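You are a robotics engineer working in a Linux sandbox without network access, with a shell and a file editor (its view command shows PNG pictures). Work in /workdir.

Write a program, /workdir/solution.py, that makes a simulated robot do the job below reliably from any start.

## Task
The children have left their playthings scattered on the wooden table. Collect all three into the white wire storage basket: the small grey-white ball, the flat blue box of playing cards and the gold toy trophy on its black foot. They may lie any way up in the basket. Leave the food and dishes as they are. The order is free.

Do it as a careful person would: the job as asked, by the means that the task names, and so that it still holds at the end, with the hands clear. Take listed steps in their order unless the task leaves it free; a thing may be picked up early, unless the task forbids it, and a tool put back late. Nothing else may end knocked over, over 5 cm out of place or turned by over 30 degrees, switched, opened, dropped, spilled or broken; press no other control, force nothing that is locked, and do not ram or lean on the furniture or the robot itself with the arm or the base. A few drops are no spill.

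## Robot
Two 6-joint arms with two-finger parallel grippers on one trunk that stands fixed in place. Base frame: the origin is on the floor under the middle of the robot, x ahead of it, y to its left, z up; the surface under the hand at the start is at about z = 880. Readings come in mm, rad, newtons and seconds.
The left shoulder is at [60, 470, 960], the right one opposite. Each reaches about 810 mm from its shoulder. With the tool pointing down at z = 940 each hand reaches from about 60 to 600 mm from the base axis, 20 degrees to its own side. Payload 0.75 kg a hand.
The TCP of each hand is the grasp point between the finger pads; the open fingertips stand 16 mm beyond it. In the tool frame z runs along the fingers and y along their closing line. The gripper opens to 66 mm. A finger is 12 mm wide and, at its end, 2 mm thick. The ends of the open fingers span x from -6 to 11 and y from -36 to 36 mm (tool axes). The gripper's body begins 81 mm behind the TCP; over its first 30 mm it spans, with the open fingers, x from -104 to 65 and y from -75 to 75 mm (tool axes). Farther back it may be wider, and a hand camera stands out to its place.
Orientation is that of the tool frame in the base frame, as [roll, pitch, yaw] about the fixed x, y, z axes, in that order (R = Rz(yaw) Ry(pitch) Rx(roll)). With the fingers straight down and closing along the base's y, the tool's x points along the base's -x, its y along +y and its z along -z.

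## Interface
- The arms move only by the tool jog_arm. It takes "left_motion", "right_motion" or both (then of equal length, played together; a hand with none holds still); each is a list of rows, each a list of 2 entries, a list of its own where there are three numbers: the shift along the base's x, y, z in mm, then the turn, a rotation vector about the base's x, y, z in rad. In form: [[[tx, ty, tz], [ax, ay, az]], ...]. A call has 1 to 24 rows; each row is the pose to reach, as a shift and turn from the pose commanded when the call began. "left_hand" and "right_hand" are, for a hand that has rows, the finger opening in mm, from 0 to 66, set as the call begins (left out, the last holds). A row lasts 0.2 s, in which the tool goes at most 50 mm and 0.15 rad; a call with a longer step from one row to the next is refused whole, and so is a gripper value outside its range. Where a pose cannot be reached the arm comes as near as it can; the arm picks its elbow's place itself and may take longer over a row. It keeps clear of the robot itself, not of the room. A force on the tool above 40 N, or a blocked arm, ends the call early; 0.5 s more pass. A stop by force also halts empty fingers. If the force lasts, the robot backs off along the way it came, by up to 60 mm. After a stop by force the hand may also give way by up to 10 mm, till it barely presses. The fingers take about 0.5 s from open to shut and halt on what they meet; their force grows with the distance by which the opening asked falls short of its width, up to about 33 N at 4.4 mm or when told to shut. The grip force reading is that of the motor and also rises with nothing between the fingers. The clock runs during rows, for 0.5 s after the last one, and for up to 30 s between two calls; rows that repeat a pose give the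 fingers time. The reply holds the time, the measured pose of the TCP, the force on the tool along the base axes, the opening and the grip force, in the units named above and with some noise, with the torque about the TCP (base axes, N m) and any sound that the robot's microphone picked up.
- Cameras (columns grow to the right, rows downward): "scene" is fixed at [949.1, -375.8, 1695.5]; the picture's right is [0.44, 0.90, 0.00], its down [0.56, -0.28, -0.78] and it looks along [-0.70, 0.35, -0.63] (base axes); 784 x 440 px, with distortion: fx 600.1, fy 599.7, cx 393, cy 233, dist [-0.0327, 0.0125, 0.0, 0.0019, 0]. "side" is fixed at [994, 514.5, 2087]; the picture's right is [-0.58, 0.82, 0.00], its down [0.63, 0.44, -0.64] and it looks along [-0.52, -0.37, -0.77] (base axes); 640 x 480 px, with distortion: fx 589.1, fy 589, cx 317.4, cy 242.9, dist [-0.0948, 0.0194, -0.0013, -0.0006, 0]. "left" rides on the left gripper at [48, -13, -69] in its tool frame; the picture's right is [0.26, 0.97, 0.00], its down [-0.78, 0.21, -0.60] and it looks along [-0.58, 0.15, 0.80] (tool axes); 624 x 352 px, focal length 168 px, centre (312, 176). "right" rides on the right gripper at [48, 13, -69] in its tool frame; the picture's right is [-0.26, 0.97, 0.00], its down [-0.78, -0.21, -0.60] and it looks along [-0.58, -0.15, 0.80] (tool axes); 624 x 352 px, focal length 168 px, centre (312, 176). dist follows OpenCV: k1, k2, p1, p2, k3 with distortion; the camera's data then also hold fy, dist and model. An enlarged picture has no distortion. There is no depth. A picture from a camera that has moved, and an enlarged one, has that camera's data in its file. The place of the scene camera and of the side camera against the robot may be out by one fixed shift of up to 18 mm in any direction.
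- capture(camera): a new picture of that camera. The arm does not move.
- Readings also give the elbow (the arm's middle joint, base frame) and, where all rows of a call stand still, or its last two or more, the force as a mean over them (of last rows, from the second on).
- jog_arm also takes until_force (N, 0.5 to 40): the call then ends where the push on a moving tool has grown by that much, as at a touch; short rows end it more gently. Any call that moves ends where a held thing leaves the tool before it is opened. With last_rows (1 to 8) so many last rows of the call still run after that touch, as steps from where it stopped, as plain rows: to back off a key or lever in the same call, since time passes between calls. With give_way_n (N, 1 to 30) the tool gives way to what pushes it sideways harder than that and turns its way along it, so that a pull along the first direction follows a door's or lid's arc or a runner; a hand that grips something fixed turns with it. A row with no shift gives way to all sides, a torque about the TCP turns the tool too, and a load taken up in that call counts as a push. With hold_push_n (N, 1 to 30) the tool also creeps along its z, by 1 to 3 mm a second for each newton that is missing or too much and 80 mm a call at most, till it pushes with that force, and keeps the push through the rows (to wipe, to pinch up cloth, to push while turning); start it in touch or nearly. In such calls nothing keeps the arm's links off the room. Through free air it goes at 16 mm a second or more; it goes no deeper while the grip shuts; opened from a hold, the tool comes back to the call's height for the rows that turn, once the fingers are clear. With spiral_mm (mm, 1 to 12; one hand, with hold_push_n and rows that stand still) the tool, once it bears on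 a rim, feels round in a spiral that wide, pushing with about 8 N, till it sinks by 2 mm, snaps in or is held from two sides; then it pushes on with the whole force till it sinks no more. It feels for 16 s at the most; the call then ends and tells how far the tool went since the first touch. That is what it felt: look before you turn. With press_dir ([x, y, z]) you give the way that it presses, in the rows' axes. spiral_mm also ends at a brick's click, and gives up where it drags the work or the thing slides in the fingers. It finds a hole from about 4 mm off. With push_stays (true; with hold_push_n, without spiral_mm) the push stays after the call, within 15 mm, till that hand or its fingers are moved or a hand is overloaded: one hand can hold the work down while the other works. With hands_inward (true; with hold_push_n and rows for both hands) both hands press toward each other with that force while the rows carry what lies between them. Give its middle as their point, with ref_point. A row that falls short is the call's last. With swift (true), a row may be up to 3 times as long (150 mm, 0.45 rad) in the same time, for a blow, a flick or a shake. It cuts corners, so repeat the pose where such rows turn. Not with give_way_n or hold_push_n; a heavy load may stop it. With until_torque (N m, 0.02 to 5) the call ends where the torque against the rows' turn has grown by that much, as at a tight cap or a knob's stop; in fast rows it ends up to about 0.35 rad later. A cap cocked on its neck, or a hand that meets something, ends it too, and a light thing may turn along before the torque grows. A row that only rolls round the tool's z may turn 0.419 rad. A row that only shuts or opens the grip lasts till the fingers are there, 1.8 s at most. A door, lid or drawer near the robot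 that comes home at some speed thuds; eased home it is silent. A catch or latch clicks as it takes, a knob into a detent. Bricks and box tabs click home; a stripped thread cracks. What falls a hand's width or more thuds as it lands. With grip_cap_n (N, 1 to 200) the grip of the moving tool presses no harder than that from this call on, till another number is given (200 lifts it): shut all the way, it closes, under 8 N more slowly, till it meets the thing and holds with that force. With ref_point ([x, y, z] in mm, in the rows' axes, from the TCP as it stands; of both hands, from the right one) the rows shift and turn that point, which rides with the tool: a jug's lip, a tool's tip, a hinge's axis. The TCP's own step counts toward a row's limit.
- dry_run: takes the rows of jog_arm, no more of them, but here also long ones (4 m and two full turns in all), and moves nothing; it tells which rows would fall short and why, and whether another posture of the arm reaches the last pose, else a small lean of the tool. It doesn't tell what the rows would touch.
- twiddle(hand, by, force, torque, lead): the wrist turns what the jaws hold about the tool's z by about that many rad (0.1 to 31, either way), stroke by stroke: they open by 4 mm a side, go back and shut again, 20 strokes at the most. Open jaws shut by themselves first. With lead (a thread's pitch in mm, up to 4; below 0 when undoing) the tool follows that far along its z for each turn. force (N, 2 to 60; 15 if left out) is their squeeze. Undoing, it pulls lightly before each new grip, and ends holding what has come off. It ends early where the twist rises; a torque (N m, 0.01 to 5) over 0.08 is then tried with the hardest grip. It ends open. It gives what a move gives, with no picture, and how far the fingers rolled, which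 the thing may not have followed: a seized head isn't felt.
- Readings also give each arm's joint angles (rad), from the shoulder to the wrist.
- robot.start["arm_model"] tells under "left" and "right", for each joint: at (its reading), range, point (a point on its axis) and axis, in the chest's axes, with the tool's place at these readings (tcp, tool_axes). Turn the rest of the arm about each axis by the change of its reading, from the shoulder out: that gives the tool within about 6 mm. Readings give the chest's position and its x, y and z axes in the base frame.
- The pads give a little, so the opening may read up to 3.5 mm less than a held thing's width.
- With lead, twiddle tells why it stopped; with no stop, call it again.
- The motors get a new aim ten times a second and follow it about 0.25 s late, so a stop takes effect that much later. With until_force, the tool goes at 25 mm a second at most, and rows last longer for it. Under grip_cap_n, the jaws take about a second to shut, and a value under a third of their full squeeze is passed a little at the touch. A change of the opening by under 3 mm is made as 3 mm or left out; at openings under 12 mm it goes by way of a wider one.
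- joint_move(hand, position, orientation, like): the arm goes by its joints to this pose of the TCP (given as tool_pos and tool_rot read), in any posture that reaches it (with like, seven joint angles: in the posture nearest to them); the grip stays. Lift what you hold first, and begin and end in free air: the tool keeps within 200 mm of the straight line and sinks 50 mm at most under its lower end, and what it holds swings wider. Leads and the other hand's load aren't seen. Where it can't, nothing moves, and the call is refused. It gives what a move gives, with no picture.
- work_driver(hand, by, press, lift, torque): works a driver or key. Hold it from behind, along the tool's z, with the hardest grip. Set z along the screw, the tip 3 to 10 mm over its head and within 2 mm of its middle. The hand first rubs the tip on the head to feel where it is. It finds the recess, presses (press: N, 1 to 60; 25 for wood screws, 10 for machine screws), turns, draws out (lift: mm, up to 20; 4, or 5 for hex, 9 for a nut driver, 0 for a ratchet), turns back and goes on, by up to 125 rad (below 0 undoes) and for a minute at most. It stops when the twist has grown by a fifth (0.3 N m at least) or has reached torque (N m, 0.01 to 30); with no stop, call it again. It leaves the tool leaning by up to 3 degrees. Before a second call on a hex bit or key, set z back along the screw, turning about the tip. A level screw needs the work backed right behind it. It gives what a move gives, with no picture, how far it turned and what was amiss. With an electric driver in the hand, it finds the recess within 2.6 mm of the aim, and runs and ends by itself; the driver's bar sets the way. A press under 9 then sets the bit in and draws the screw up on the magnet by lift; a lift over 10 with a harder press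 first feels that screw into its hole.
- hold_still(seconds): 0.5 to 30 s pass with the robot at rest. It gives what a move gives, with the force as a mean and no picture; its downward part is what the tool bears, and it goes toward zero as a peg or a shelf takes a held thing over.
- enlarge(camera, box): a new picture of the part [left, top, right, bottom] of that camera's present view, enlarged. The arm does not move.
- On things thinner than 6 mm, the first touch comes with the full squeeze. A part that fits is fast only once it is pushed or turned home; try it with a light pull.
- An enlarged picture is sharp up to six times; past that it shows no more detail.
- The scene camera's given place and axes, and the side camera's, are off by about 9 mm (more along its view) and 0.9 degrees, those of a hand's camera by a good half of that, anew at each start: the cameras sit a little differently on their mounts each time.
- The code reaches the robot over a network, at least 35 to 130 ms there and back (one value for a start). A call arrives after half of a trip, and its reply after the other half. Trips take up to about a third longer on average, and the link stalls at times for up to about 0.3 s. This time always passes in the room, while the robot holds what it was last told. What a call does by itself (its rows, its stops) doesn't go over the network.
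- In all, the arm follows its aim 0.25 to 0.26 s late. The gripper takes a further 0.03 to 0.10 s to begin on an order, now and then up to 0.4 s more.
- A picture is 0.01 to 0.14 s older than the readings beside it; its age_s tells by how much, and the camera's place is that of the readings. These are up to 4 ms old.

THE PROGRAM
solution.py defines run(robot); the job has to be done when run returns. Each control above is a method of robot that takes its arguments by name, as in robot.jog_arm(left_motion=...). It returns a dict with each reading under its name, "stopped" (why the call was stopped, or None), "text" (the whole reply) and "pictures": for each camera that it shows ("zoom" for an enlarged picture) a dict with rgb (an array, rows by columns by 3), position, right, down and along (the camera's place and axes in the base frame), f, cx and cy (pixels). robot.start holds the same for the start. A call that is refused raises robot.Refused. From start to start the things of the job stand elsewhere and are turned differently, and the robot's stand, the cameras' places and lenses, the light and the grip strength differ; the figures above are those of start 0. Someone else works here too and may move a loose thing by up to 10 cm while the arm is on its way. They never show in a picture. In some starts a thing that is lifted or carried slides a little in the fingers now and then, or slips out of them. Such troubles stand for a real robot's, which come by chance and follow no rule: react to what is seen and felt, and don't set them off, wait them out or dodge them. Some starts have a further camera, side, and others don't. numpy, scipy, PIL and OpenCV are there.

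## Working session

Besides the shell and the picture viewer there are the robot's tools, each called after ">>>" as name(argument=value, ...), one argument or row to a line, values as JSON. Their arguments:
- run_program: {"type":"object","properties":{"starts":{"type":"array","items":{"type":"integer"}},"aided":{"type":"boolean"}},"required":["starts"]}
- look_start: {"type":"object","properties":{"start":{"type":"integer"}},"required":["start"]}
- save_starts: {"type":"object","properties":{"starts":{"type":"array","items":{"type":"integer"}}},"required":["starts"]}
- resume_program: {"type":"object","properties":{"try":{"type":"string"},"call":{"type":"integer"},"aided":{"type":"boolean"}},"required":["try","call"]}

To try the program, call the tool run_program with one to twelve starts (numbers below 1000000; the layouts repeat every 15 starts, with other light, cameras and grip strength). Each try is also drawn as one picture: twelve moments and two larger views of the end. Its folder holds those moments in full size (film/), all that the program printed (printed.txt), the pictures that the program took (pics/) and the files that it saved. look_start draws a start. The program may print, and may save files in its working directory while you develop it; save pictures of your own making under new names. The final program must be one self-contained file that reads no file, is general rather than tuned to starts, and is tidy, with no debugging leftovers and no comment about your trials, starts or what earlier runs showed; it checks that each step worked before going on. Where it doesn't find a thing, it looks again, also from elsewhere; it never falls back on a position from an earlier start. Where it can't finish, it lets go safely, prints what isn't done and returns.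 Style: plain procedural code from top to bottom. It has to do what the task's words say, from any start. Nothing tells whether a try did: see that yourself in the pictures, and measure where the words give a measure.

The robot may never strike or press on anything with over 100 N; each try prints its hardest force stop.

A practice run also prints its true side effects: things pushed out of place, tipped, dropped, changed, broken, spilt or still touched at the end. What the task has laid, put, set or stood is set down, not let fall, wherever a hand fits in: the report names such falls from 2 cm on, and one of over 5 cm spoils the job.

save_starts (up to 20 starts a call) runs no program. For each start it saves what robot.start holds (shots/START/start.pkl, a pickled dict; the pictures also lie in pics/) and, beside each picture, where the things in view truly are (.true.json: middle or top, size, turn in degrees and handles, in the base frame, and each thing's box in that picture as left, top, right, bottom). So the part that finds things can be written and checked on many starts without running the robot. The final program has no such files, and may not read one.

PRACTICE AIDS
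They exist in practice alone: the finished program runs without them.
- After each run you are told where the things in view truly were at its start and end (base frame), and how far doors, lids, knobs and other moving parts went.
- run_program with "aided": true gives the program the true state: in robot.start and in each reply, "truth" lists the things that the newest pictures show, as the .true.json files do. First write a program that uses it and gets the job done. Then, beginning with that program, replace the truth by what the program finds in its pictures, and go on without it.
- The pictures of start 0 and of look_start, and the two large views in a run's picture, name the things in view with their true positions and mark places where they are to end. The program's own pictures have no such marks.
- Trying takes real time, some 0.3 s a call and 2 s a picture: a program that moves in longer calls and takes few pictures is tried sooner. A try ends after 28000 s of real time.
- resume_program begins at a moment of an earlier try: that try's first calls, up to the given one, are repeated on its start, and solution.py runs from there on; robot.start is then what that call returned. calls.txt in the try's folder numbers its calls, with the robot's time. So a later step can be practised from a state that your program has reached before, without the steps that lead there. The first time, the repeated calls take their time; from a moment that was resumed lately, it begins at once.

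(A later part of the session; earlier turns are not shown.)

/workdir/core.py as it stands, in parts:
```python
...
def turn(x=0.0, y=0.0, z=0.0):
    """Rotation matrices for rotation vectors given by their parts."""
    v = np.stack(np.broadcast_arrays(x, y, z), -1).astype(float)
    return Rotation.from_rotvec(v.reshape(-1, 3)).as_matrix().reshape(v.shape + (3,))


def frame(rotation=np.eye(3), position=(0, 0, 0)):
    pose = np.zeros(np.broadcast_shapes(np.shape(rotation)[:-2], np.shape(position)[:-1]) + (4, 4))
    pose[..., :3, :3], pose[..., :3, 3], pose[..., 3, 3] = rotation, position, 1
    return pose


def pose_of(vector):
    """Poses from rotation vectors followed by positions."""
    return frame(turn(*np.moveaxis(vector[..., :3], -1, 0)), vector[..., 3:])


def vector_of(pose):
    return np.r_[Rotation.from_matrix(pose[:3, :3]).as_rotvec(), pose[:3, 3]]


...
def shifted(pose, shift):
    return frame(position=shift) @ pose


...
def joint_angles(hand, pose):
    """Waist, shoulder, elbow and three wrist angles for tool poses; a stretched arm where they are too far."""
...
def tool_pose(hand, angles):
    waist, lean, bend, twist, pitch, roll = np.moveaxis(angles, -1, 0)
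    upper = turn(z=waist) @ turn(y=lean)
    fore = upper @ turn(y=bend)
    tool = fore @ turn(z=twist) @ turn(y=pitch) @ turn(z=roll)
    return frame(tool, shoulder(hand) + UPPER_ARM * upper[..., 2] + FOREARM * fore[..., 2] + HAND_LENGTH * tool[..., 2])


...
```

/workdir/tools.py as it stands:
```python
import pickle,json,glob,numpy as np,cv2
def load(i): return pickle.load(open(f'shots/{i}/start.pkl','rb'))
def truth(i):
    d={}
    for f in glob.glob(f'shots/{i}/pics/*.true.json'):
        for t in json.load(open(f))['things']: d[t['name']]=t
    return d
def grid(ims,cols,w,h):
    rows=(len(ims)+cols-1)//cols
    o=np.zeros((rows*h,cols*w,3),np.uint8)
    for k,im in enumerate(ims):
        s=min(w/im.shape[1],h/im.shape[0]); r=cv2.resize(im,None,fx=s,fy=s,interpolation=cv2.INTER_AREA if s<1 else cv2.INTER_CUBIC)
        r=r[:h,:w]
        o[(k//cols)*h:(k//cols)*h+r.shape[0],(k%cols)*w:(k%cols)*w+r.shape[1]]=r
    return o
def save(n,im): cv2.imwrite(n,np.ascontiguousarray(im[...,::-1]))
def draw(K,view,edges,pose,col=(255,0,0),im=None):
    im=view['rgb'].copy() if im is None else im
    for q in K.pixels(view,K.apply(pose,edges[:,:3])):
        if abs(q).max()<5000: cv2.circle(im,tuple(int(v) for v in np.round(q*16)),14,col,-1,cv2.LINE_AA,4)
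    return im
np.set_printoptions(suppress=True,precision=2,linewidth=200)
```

```bash
cd /workdir && cat > tmp/e1.py <<'E'
import sys,glob; sys.path.insert(0,'/workdir')
from tools import *
import core as K
from scipy.optimize import least_squares
np.set_printoptions(precision=1,suppress=True)
D=K.DEGREE
for st in (0,):
    L=pickle.load(open(f'runs/012_start{st}/err.pkl','rb'))
    for h,M,T,q,seen,j in L:
        w=K.vector_of(T@np.linalg.inv(M))[:3]/D
        print(h[0],f'{q:.2f}',(K.joint_angles(h,M)/D).round(),'dp',T[:3,3]-M[:3,3],'w base',w,'w tool',M[:3,:3].T@w)
def mods():
    yield 'tool',6,lambda h,M,x:M@K.pose_of(x)
    def base(h,M,x): return K.frame(K.turn(*x[:3])@M[:3,:3],M[:3,3]+x[3:])
    yield 'base',6,base
    yield 'both',12,lambda h,M,x:base(h,M,x[:6])@K.pose_of(x[6:])
    yield 'joints',6,lambda h,M,x:K.tool_pose(h,K.joint_angles(h,M)+x)
    yield 'joints+tool',12,lambda h,M,x:K.tool_pose(h,K.joint_angles(h,M)+x[:6])@K.pose_of(x[6:])
    yield 'joints+base',12,lambda h,M,x:base(h,K.tool_pose(h,K.joint_angles(h,M)+x[:6]),x[6:])
for st in (0,6,9):
    L=pickle.load(open(f'runs/012_start{st}/err.pkl','rb'))
    for hand in K.SIDE:
        S=[e for e in L if e[0]==hand and e[3]>.5]
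        for name,n,f in mods():
            res=lambda x:np.array([K.vector_of(np.linalg.inv(f(h,M,x))@T)/[D,D,D,1,1,1] for h,M,T,*_ in S])
            r=least_squares(lambda x:(res(x)/[.3,.3,.3,1.5,1.5,1.5]).ravel(),np.zeros(n),loss='soft_l1',x_scale='jac'); e=res(r.x)
            x=r.x.copy()
            if 'joints' in name: x[:6]/=D
            else: x[:3]/=D
            if n>6: x[6:9]/=D
            print(st,hand,len(S),f'{name:12} rot {np.sqrt((e[:,:3]**2).sum(1).mean()):.2f} pos {np.sqrt((e[:,3:]**2).sum(1).mean()):.1f}',x)
E
python3 tmp/e1.py
```

```text
l 0.84 [ -57.   35.   35.   -4.  103. -136.] dp [-1.2 -7.7  1.4] w base [-0.2 -2.5  0.7] w tool [ 2.5 -0.4 -0.4]
l 0.81 [  -8.   19.   50.  -15.   95. -131.] dp [ 3.6 -3.4  0.4] w base [ 1.8 -1.2  0.9] w tool [ 2.2 -1.  -0. ]
l 0.83 [-35.  -2.  90.   2.  63.  -7.] dp [-1.7 -2.1 -0.3] w base [ 0.6 -2.9 -0.4] w tool [-1.5 -2.3  1.3]
l 0.76 [-47.   7.  70.  -1.  84.  -3.] dp [-1.1  0.3 -1.7] w base [-0.3 -2.9  0.1] w tool [-1.7 -2.3  0.6]
l 0.90 [-41.  36.  31.  -2. 102.   0.] dp [-2.7 -1.5  0.9] w base [ 0.4 -2.8  0.7] w tool [-2.2 -1.9 -0.2]
l 0.93 [-37.  17.  65. -17.  77.  37.] dp [-1.   0.1 -2.4] w base [ 0.6 -2.6  0.5] w tool [-2.6 -0.1  0.7]
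l 0.85 [-29.  22.  52.  -9. 101.  49.] dp [ 0.4  1.  -1.4] w base [ 1.  -2.6  0.6] w tool [-2.8  0.5 -0.2]
l 0.94 [-32.  17.  68. -26.  75.  52.] dp [-1.2 -0.2 -3.6] w base [ 1.1 -2.2  0.6] w tool [-2.3  0.7  0.7]
l 0.81 [-34.   2.  73.   4. 111.  53.] dp [ 1.6  2.4 -0.5] w base [ 0.8 -3.   0.3] w tool [-3.   0.5 -0.6]
l 0.64 [-3. -8. 89. -9. 95. 53.] dp [ 0.1  1.1 -3.3] w base [ 2.4 -1.9  0.4] w tool [-3.  1.  0.]
l 0.83 [-35.  12.  63.  16. 118.  59.] dp [1.8 1.8 1.7] w base [ 0.8 -3.2 -0.2] w tool [-3.1  0.7 -0.9]
l 0.77 [  6.  10.  78. -31.  76.  63.] dp [-2.1  1.9 -1.3] w base [ 2.6 -0.9  0.5] w tool [-2.2  1.5  0.8]
l 0.93 [-45.  24.  49. -15. 103.  68.] dp [ 1.8 -0.  -2.1] w base [ 0.1 -2.5  0.8] w tool [-2.3  1.2 -0.3]
l 0.70 [  4. -10.  93. -37.  88.  75.] dp [-1.4  3.1 -6.4] w base [ 2.2 -0.8  1. ] w tool [-1.8  1.9  0.1]
l 0.84 [-32. -10.  87.  24. 104.  95.] dp [4.5 1.4 2.2] w base [ 0.7 -2.9 -0.3] w tool [-2.   2.1 -0.6]
l 0.77 [-41.   4.  77.   2. 101.  98.] dp [ 4.5  1.3 -0.6] w base [ 0.1 -2.9  0. ] w tool [-1.8  2.2 -0.2]
l 0.83 [-23.  10.  79. -34.  99.  97.] dp [ 1.7  1.4 -7.3] w base [ 1.6 -1.8  0.7] w tool [-0.9  2.3 -0.3]
l 0.80 [ -5.  13.  56.  -9. 115. 103.] dp [ 2.9  3.4 -2.9] w base [ 1.9 -1.7  0.9] w tool [-1.   2.3 -0.8]
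l 0.83 [-29.  14.  62.   2. 106. 106.] dp [ 4.3  1.2 -0.2] w base [ 0.9 -2.6  0.2] w tool [-1.3  2.4 -0.3]
l 0.96 [-36.  26.  53. -25. 116. 114.] dp [ 2.9 -1.8 -5.3] w base [ 0.9 -2.1  0.8] w tool [-0.4  2.3 -0.8]
l 0.81 [-18.   5.  73.   1. 104. 116.] dp [ 4.6  3.7 -1.3] w base [ 1.6 -2.4  0.2] w tool [-0.7  2.7 -0.3]
l 0.79 [-23.  27.  48.  15.  92. 137.] dp [ 5.1 -1.5  2. ] w base [ 0.9 -2.1 -0.2] w tool [-0.   2.3  0.1]
r 0.73 [  43.   -8.   86.   -5.   86. -162.] dp [ 2.5 -2.5  0.5] w base [-0.2  1.4  2.8] w tool [ 1.1 -1.4 -2.6]
r 0.77 [  25.   27.   42.    4.  118. -155.] dp [ 2.  -2.6 -1.1] w base [1.4 1.5 2.6] w tool [ 1.  -1.4 -2.8]
r 0.73 [  41.   29.   38.   -3.  111. -137.] dp [ 3.1 -3.8  1.1] w base [0.6 1.3 2.8] w tool [ 0.6 -1.3 -2.8]
r 0.62 [  48.    9.   76.  -15.   87. -115.] dp [ 2.  -4.7 -0.2] w base [-0.2  1.3  2.4] w tool [ 0.1 -1.2 -2.5]
r 0.67 [  25.   13.   69.   22.  110. -113.] dp [-0.4 -5.6 -1.5] w base [ 2.2 -0.3  2.4] w tool [ 0.8 -1.  -3.1]
r 0.66 [ 20.  21.  60.  37. 104. -90.] dp [-0.6 -4.8 -1.9] w base [ 1.8 -1.   2. ] w tool [ 0.1 -1.  -2.7]
r 0.80 [ 43.  33.  42.  36. 110. -89.] dp [ 3.3 -4.8  1. ] w base [ 1.8 -0.3  2.4] w tool [-0.  -0.7 -2.9]
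r 0.65 [ 26.  14.  68.   3.  98. -80.] dp [-1.7 -5.7 -1.8] w base [0.8 0.4 2.6] w tool [-0.3 -0.9 -2.6]
r 0.68 [ 52.  18.  60. -12. 105. -75.] dp [ 1.2 -6.2  1.6] w base [-0.1  1.3  2.6] w tool [-0.6 -0.7 -2.7]
r 0.62 [ 32.   8.  71.  -6. 104. -66.] dp [-2.7 -5.4 -2.9] w base [0.6 0.7 2.6] w tool [-0.3 -0.7 -2.7]
r 0.75 [ 37.  34.  41.  37.  87. -60.] dp [ 0.4 -4.4 -0.6] w base [ 0.5 -1.5  2.1] w tool [-0.2 -0.1 -2.6]
r 0.60 [ 14.  19.  54.  24.  96. -60.] dp [-2.9 -5.4 -2.6] w base [ 0.3 -0.8  2.1] w tool [-0.3 -0.3 -2.2]
r 0.71 [ 19.  20.  59.  33.  81. -55.] dp [-1.1 -4.6 -3.3] w base [-0.1 -1.1  1.9] w tool [-0.3 -0.1 -2.2]
r 0.53 [ 27.   5.  75.   2.  98. -49.] dp [-4.  -4.4 -3. ] w base [0.3 0.1 2.7] w tool [-0.3 -0.3 -2.7]
r 0.64 [ 49.  20.  53. -13. 120. -45.] dp [-0.8 -7.2  3.7] w base [-0.1  1.5  2.8] w tool [-0.6  0.1 -3.1]
r 0.66 [ 32.   3.  74.  22.  80. -41.] dp [-2.4 -5.7 -2.8] w base [-0.1 -1.   2.2] w tool [-0.3 -0.1 -2.4]
r 0.61 [ 37.  18.  59.   3.  97. -26.] dp [-3.2 -6.8 -0.8] w base [0.  0.3 2.7] w tool [-0.5  0.1 -2.6]
r 0.72 [ 33.  31.  41.  -1. 114.  -3.] dp [-3.1 -5.3  0.6] w base [0.1 0.9 3. ] w tool [-0.3  0.7 -3. ]
r 0.64 [ 31. -12.  85.   2.  78.  -0.] dp [-5.5 -3.2 -5.3] w base [-1.3 -0.3  2.2] w tool [ 0.1  0.5 -2.5]
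r 0.54 [ 50. -20.  94. -17.  73.  29.] dp [-4.  -4.7 -4.1] w base [-2.2  0.1  1.5] w tool [ 0.7  1.  -2.4]
r 0.75 [ 43.  36.  34.   4. 114.  43.] dp [-3.1 -4.   2.6] w base [-0.5  1.1  2.9] w tool [ 0.7  1.2 -2.8]
r 0.81 [ 69.  37.  37. -23.  84.  47.] dp [-1.1 -5.6 -3.8] w base [-2.3 -0.1  1.9] w tool [ 0.9  0.7 -2.8]
0 left 22 tool         rot 2.25 pos 3.1 [-1.8  1.1 -0.2  3.3  0.6  1.1]
0 left 22 base         rot 1.11 pos 4.4 [ 0.9 -2.4  0.4  1.1  0.4 -1.4]
0 left 22 both         rot 1.08 pos 2.4 [ 1.2 -2.5 -0.8  1.1 -2.5  0.2 -0.2 -0.3 -1.2  4.6 -0.4  0.9]
0 left 22 joints       rot 0.35 pos 2.9 [-1.  -0.9  1.4  2.3 -2.2 -0.8]
0 left 22 joints+tool  rot 0.24 pos 1.6 [-1.2 -0.6  0.8  2.4 -1.8  1.  -0.2 -0.2 -1.9  2.9 -0.7  0.7]
0 left 22 joints+base  rot 0.30 pos 2.8 [-1.3 -0.6  0.6  2.7 -1.8 -0.6 -0.4  0.2  0.4 -0.8  1.4 -1.9]
0 right 22 tool         rot 0.98 pos 3.6 [-0.  -0.4 -2.7  5.   1.6 -0. ]
0 right 22 base         rot 1.57 pos 3.6 [ 0.3  0.6  2.8 -1.2 -4.8 -1.4]
0 right 22 both         rot 0.39 pos 2.4 [ 0.1  1.1 -0.4 -1.  -3.2  0.4  0.6 -0.2 -3.2  3.3  0.2  1. ]
0 right 22 joints       rot 0.57 pos 3.5 [-0.8 -0.6  1.   0.7  0.1 -3.3]
0 right 22 joints+tool  rot 0.25 pos 1.8 [-0.6 -0.1  0.2  0.8  0.7 -4.9  0.6 -0.1  1.8  3.6  0.2  0. ]
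0 right 22 joints+base  rot 0.57 pos 3.2 [-0.4 -0.3  1.   0.1  0.3 -3.8  0.7  0.1 -0.7  0.  -0.7  2.3]
6 left 21 tool         rot 1.26 pos 2.8 [ 0.8 -0.2 -0.5  4.3 -0.2  0.8]
6 left 21 base         rot 0.57 pos 3.4 [-0.6  1.3  0.2 -0.9  3.3 -2. ]
6 left 21 both         rot 0.55 pos 2.5 [-0.7  1.3  0.4 -1.   1.5 -0.4  0.1  0.2  0.2  3.3  0.4  0.8]
6 left 21 joints       rot 0.35 pos 3.0 [ 0.9 -0.2  0.7 -1.4  0.4  0.3]
6 left 21 joints+tool  rot 0.28 pos 1.6 [ 0.7  0.   0.1 -1.5  0.6  1.8  0.1  0.2 -1.6  3.4  0.1  0.7]
6 left 21 joints+base  rot 0.29 pos 3.0 [ 0.4 -0.3  0.9 -1.3  0.5 -0.1 -0.2 -0.4  0.1  3.   1.9  0.9]
6 right 22 tool         rot 4.59 pos 6.8 [ 3.   2.7 -2.3  2.6  0.9 -0.2]
6 right 22 base         rot 1.77 pos 7.0 [-2.3 -4.2  2.2 -1.5  1.5 -0. ]
6 right 22 both         rot 1.75 pos 5.6 [-2.  -4.2  2.4 -0.3  5.   0.9 -0.   0.4  0.2  5.4  0.3  0.7]
6 right 22 joints       rot 0.46 pos 4.8 [ 2.1 -1.8  2.5 -4.2 -3.4 -1.2]
6 right 22 joints+tool  rot 0.40 pos 3.6 [ 2.2 -1.5  1.9 -4.  -3.1 -2.8  0.1  0.2  1.7  3.5  1.5  1. ]
6 right 22 joints+base  rot 0.35 pos 3.3 [ 1.5 -0.4  0.2 -4.  -2.9 -1.5 -0.3  0.2  0.2 -9.2 -0.6 -3. ]
9 left 22 tool         rot 3.14 pos 4.4 [-1.2 -2.8 -2.3 -0.3  0.1 -2.3]
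9 left 22 base         rot 1.13 pos 3.8 [-3.8 -0.   2.2 -1.3 -1.2  2.2]
9 left 22 both         rot 0.99 pos 3.2 [-3.6  0.2  1.  -2.2 -2.8  2.6 -0.6 -0.  -1.2  2.4  0.3  0. ]
9 left 22 joints       rot 0.31 pos 4.1 [ 1.3 -1.4  1.7 -3.3 -2.2 -1.6]
9 left 22 joints+tool  rot 0.27 pos 2.4 [ 1.  -1.2  1.3 -3.2 -1.9 -3.9 -0.2 -0.2  2.   3.7 -0.6 -0.2]
9 left 22 joints+base  rot 0.27 pos 2.7 [ 0.7 -0.3  0.8 -2.4 -2.2 -1.4 -0.9  0.2  0.6 -4.6  3.8  2.9]
9 right 21 tool         rot 2.04 pos 4.1 [-1.1  1.7 -1.9  7.1 -0.2  2.7]
9 right 21 base         rot 0.95 pos 4.4 [-2.3 -0.2  1.9  2.  -5.2 -5.1]
9 right 21 both         rot 0.71 pos 2.9 [-2.4 -0.1  0.4  1.9 -3.3 -1.4 -0.3 -0.2 -1.6  4.4  0.4  2.4]
9 right 21 joints       rot 0.45 pos 3.5 [ 0.1  0.6 -0.3 -1.8  1.3 -2.2]
9 right 21 joints+tool  rot 0.33 pos 2.5 [ 0.4  0.7 -0.5 -2.   1.4 -0.5 -0.2 -0.2 -1.5  3.3 -0.4  0.1]
9 right 21 joints+base  rot 0.35 pos 3.0 [ 0.4 -0.1  0.8 -2.   1.5 -1.5  0.5 -0.3  0.4  5.1  1.7  0.8]
```

```bash
cd /workdir && cat > tmp/e2.py <<'E'
import sys,glob; sys.path.insert(0,'/workdir')
from tools import *
import core as K
from scipy.optimize import least_squares
np.set_printoptions(precision=1,suppress=True)
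D=K.DEGREE
def model(h,M,d,g,t):
    q=K.joint_angles(h,M); s1,s2=np.sin(q[1]),np.sin(q[1]+q[2])
    return K.tool_pose(h,q+d*D+D*np.array([0,g[0]*s1+g[1]*s2,g[2]*s2,0,0,0]))@K.frame(position=t)
for st in (0,6,9):
  L=[e for e in pickle.load(open(f'runs/012_start{st}/err.pkl','rb')) if e[3]>.5]
  t=truth(st)['freezer basket']; c=np.r_[t['centre'][:2],880]
  for name,gs,ts in(('plain',1e-3,1e-3),('tip',1e-3,5),('tip+grav',2,5)):
    def res(x):
        B=K.shifted(K.frame(K.turn(z=x[0]*D)),c+[x[1],x[2],0])@K.frame(position=-c); o=[]
        for h,M,T,*_ in L:
            y=x[3:15] if h=='left' else x[15:]
            o.append(K.vector_of(np.linalg.inv(model(h,M,y[:6],y[6:9],y[9:]+[3.3,0,.7]))@B@T)/[D,D,D,1,1,1])
        return np.array(o)
    sd=np.r_[1,10,10,np.tile(np.r_[[2]*6,[gs]*3,[ts]*3],2)]
    r=least_squares(lambda x:np.r_[(res(x)/[.2,.2,.2,1,1,1]).ravel(),x/sd],np.zeros(27),loss='soft_l1',x_scale=sd); e=res(r.x)
    print(st,f'{name:9} rot {np.sqrt((e[:,:3]**2).sum(1).mean()):.2f} pos {np.sqrt((e[:,3:]**2).sum(1).mean()):.1f}',r.x[:3],r.x[3:15],r.x[15:])
E
python3 tmp/e2.py
```

```text
0 plain     rot 0.48 pos 1.7 [-0.2  1.2 -0.7] [-1.2 -0.4  0.6  2.3 -1.9 -0.8  0.  -0.  -0.  -0.  -0.   0. ] [-0.7 -0.4  0.6  0.7  0.2 -3.1  0.  -0.  -0.   0.   0.  -0. ]
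0 tip       rot 0.48 pos 1.6 [-0.2  0.9 -0.9] [-1.2 -0.4  0.5  2.3 -1.9 -0.8  0.  -0.  -0.  -0.1 -0.4  0.2] [-0.7 -0.5  0.7  0.7  0.2 -3.1  0.  -0.  -0.   0.2  0.3 -0.5]
0 tip+grav  rot 0.47 pos 1.6 [-0.2  0.8 -0.9] [-1.2 -0.2  1.   2.3 -1.9 -0.8  0.  -0.3 -0.4 -0.1 -0.4  0.2] [-0.7  0.   1.   0.7  0.2 -3.1  0.  -0.5 -0.2  0.2  0.3 -0.5]
6 plain     rot 0.36 pos 1.7 [0.7 3.6 3.6] [ 1.1 -0.2  0.4 -1.4  0.6 -0.1 -0.   0.   0.   0.   0.  -0. ] [ 2.3 -0.4  0.5 -4.1 -2.9 -1.7  0.  -0.  -0.  -0.  -0.   0. ]
6 tip       rot 0.36 pos 1.7 [0.7 3.8 3.6] [ 1.1 -0.2  0.4 -1.4  0.5 -0.1 -0.   0.   0.  -0.   0.1 -0.2] [ 2.3 -0.4  0.5 -4.1 -2.9 -1.7  0.  -0.  -0.  -0.1 -0.2  0.1]
6 tip+grav  rot 0.34 pos 1.6 [0.5 3.8 2.6] [ 1.   0.4  0.6 -1.4  0.6 -0.1 -0.5 -0.2 -0.5 -0.1  0.1 -0.3] [ 2.2 -0.4  0.8 -4.1 -3.  -1.6  0.4 -0.2 -0.1  0.  -0.2  0.1]
9 plain     rot 0.35 pos 1.5 [-0.7  0.6 -5.6] [ 0.5 -0.3  0.1 -3.3 -1.8 -1.7 -0.  -0.  -0.   0.  -0.  -0. ] [-0.1 -0.3  0.6 -1.9  1.3 -1.7  0.  -0.   0.   0.   0.  -0. ]
9 tip       rot 0.34 pos 1.4 [-0.7  0.7 -5.7] [ 0.4 -0.2  0.3 -3.3 -2.  -1.7 -0.  -0.  -0.   0.1 -0.2 -1.4] [-0.1 -0.3  0.6 -1.9  1.3 -1.7  0.  -0.   0.   0.2  0.2 -0.1]
9 tip+grav  rot 0.33 pos 1.4 [-0.8  0.5 -6.1] [ 0.4  0.2  0.8 -3.3 -2.  -1.7 -0.1 -0.4 -0.6  0.1 -0.2 -1.4] [-0.2 -0.8  0.3 -1.9  1.4 -1.7  0.3  0.3  0.5  0.2  0.2  0.2]
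```

```bash
cd /workdir && cat > tmp/e3.py <<'E'
import sys,glob; sys.path.insert(0,'/workdir')
from tools import *
import core as K
from scipy.optimize import least_squares
np.set_printoptions(precision=1,suppress=True)
D=K.DEGREE; rng=np.random.default_rng(0)
def model(h,M,y): return K.tool_pose(h,K.joint_angles(h,M)+y[:6]*D)@K.pose_of(np.r_[y[6:9]*D,y[9:]+[3.3,0,.5]])
for n in(2,3,4,6,22):
  out=[];tilt=[]
  for st in (0,6,9):
    L=[e for e in pickle.load(open(f'runs/012_start{st}/err.pkl','rb')) if e[3]>.5]
    t=truth(st)['freezer basket']; c=np.r_[t['centre'][:2],880]
    for rep in range(3):
        sub=[]
        for h in K.SIDE:
            S=[e for e in L if e[0]==h]; sub+=[S[rng.choice(a)] for a in np.array_split(range(len(S)),min(n,len(S)))]
        def res(x,L):
            B=K.shifted(K.frame(K.turn(z=x[0]*D)),c+[x[1],x[2],0])@K.frame(position=-c)
            return np.array([K.vector_of(np.linalg.inv(model(h,M,x[3:15] if h=='left' else x[15:]))@B@T)/[D,D,D,1,1,1] for h,M,T,*_ in L])
        sd=np.r_[1.5,15,15,np.tile(np.r_[1,.6,.7,2.5,2.5,2.5,[.3]*3,[.7]*3],2)]
        r=least_squares(lambda x:np.r_[(res(x,sub)/[.2,.2,.2,1,1,1]).ravel(),x/sd],np.zeros(27),loss='soft_l1',x_scale=sd); out.append(res(r.x,L))
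  e=np.concatenate(out); print(n,f'rot {np.sqrt((e[:,:3]**2).sum(1).mean()):.2f} max {np.linalg.norm(e[:,:3],axis=1).max():.1f} pos {np.sqrt((e[:,3:]**2).sum(1).mean()):.1f} max {np.linalg.norm(e[:,3:],axis=1).max():.1f}',e.std(0))
E
python3 tmp/e3.py
```

```text
2 rot 0.47 max 1.4 pos 2.5 max 8.8 [0.3 0.3 0.2 1.4 1.4 1.5]
3 rot 0.34 max 0.9 pos 1.8 max 5.0 [0.2 0.2 0.2 1.  1.  1.2]
4 rot 0.34 max 0.9 pos 1.9 max 5.0 [0.2 0.2 0.1 1.  1.  1.3]
6 rot 0.31 max 0.8 pos 1.7 max 4.7 [0.2 0.2 0.1 0.9 0.9 1.1]
22 rot 0.28 max 0.7 pos 1.6 max 3.9 [0.2 0.2 0.1 0.8 0.8 1.1]
```

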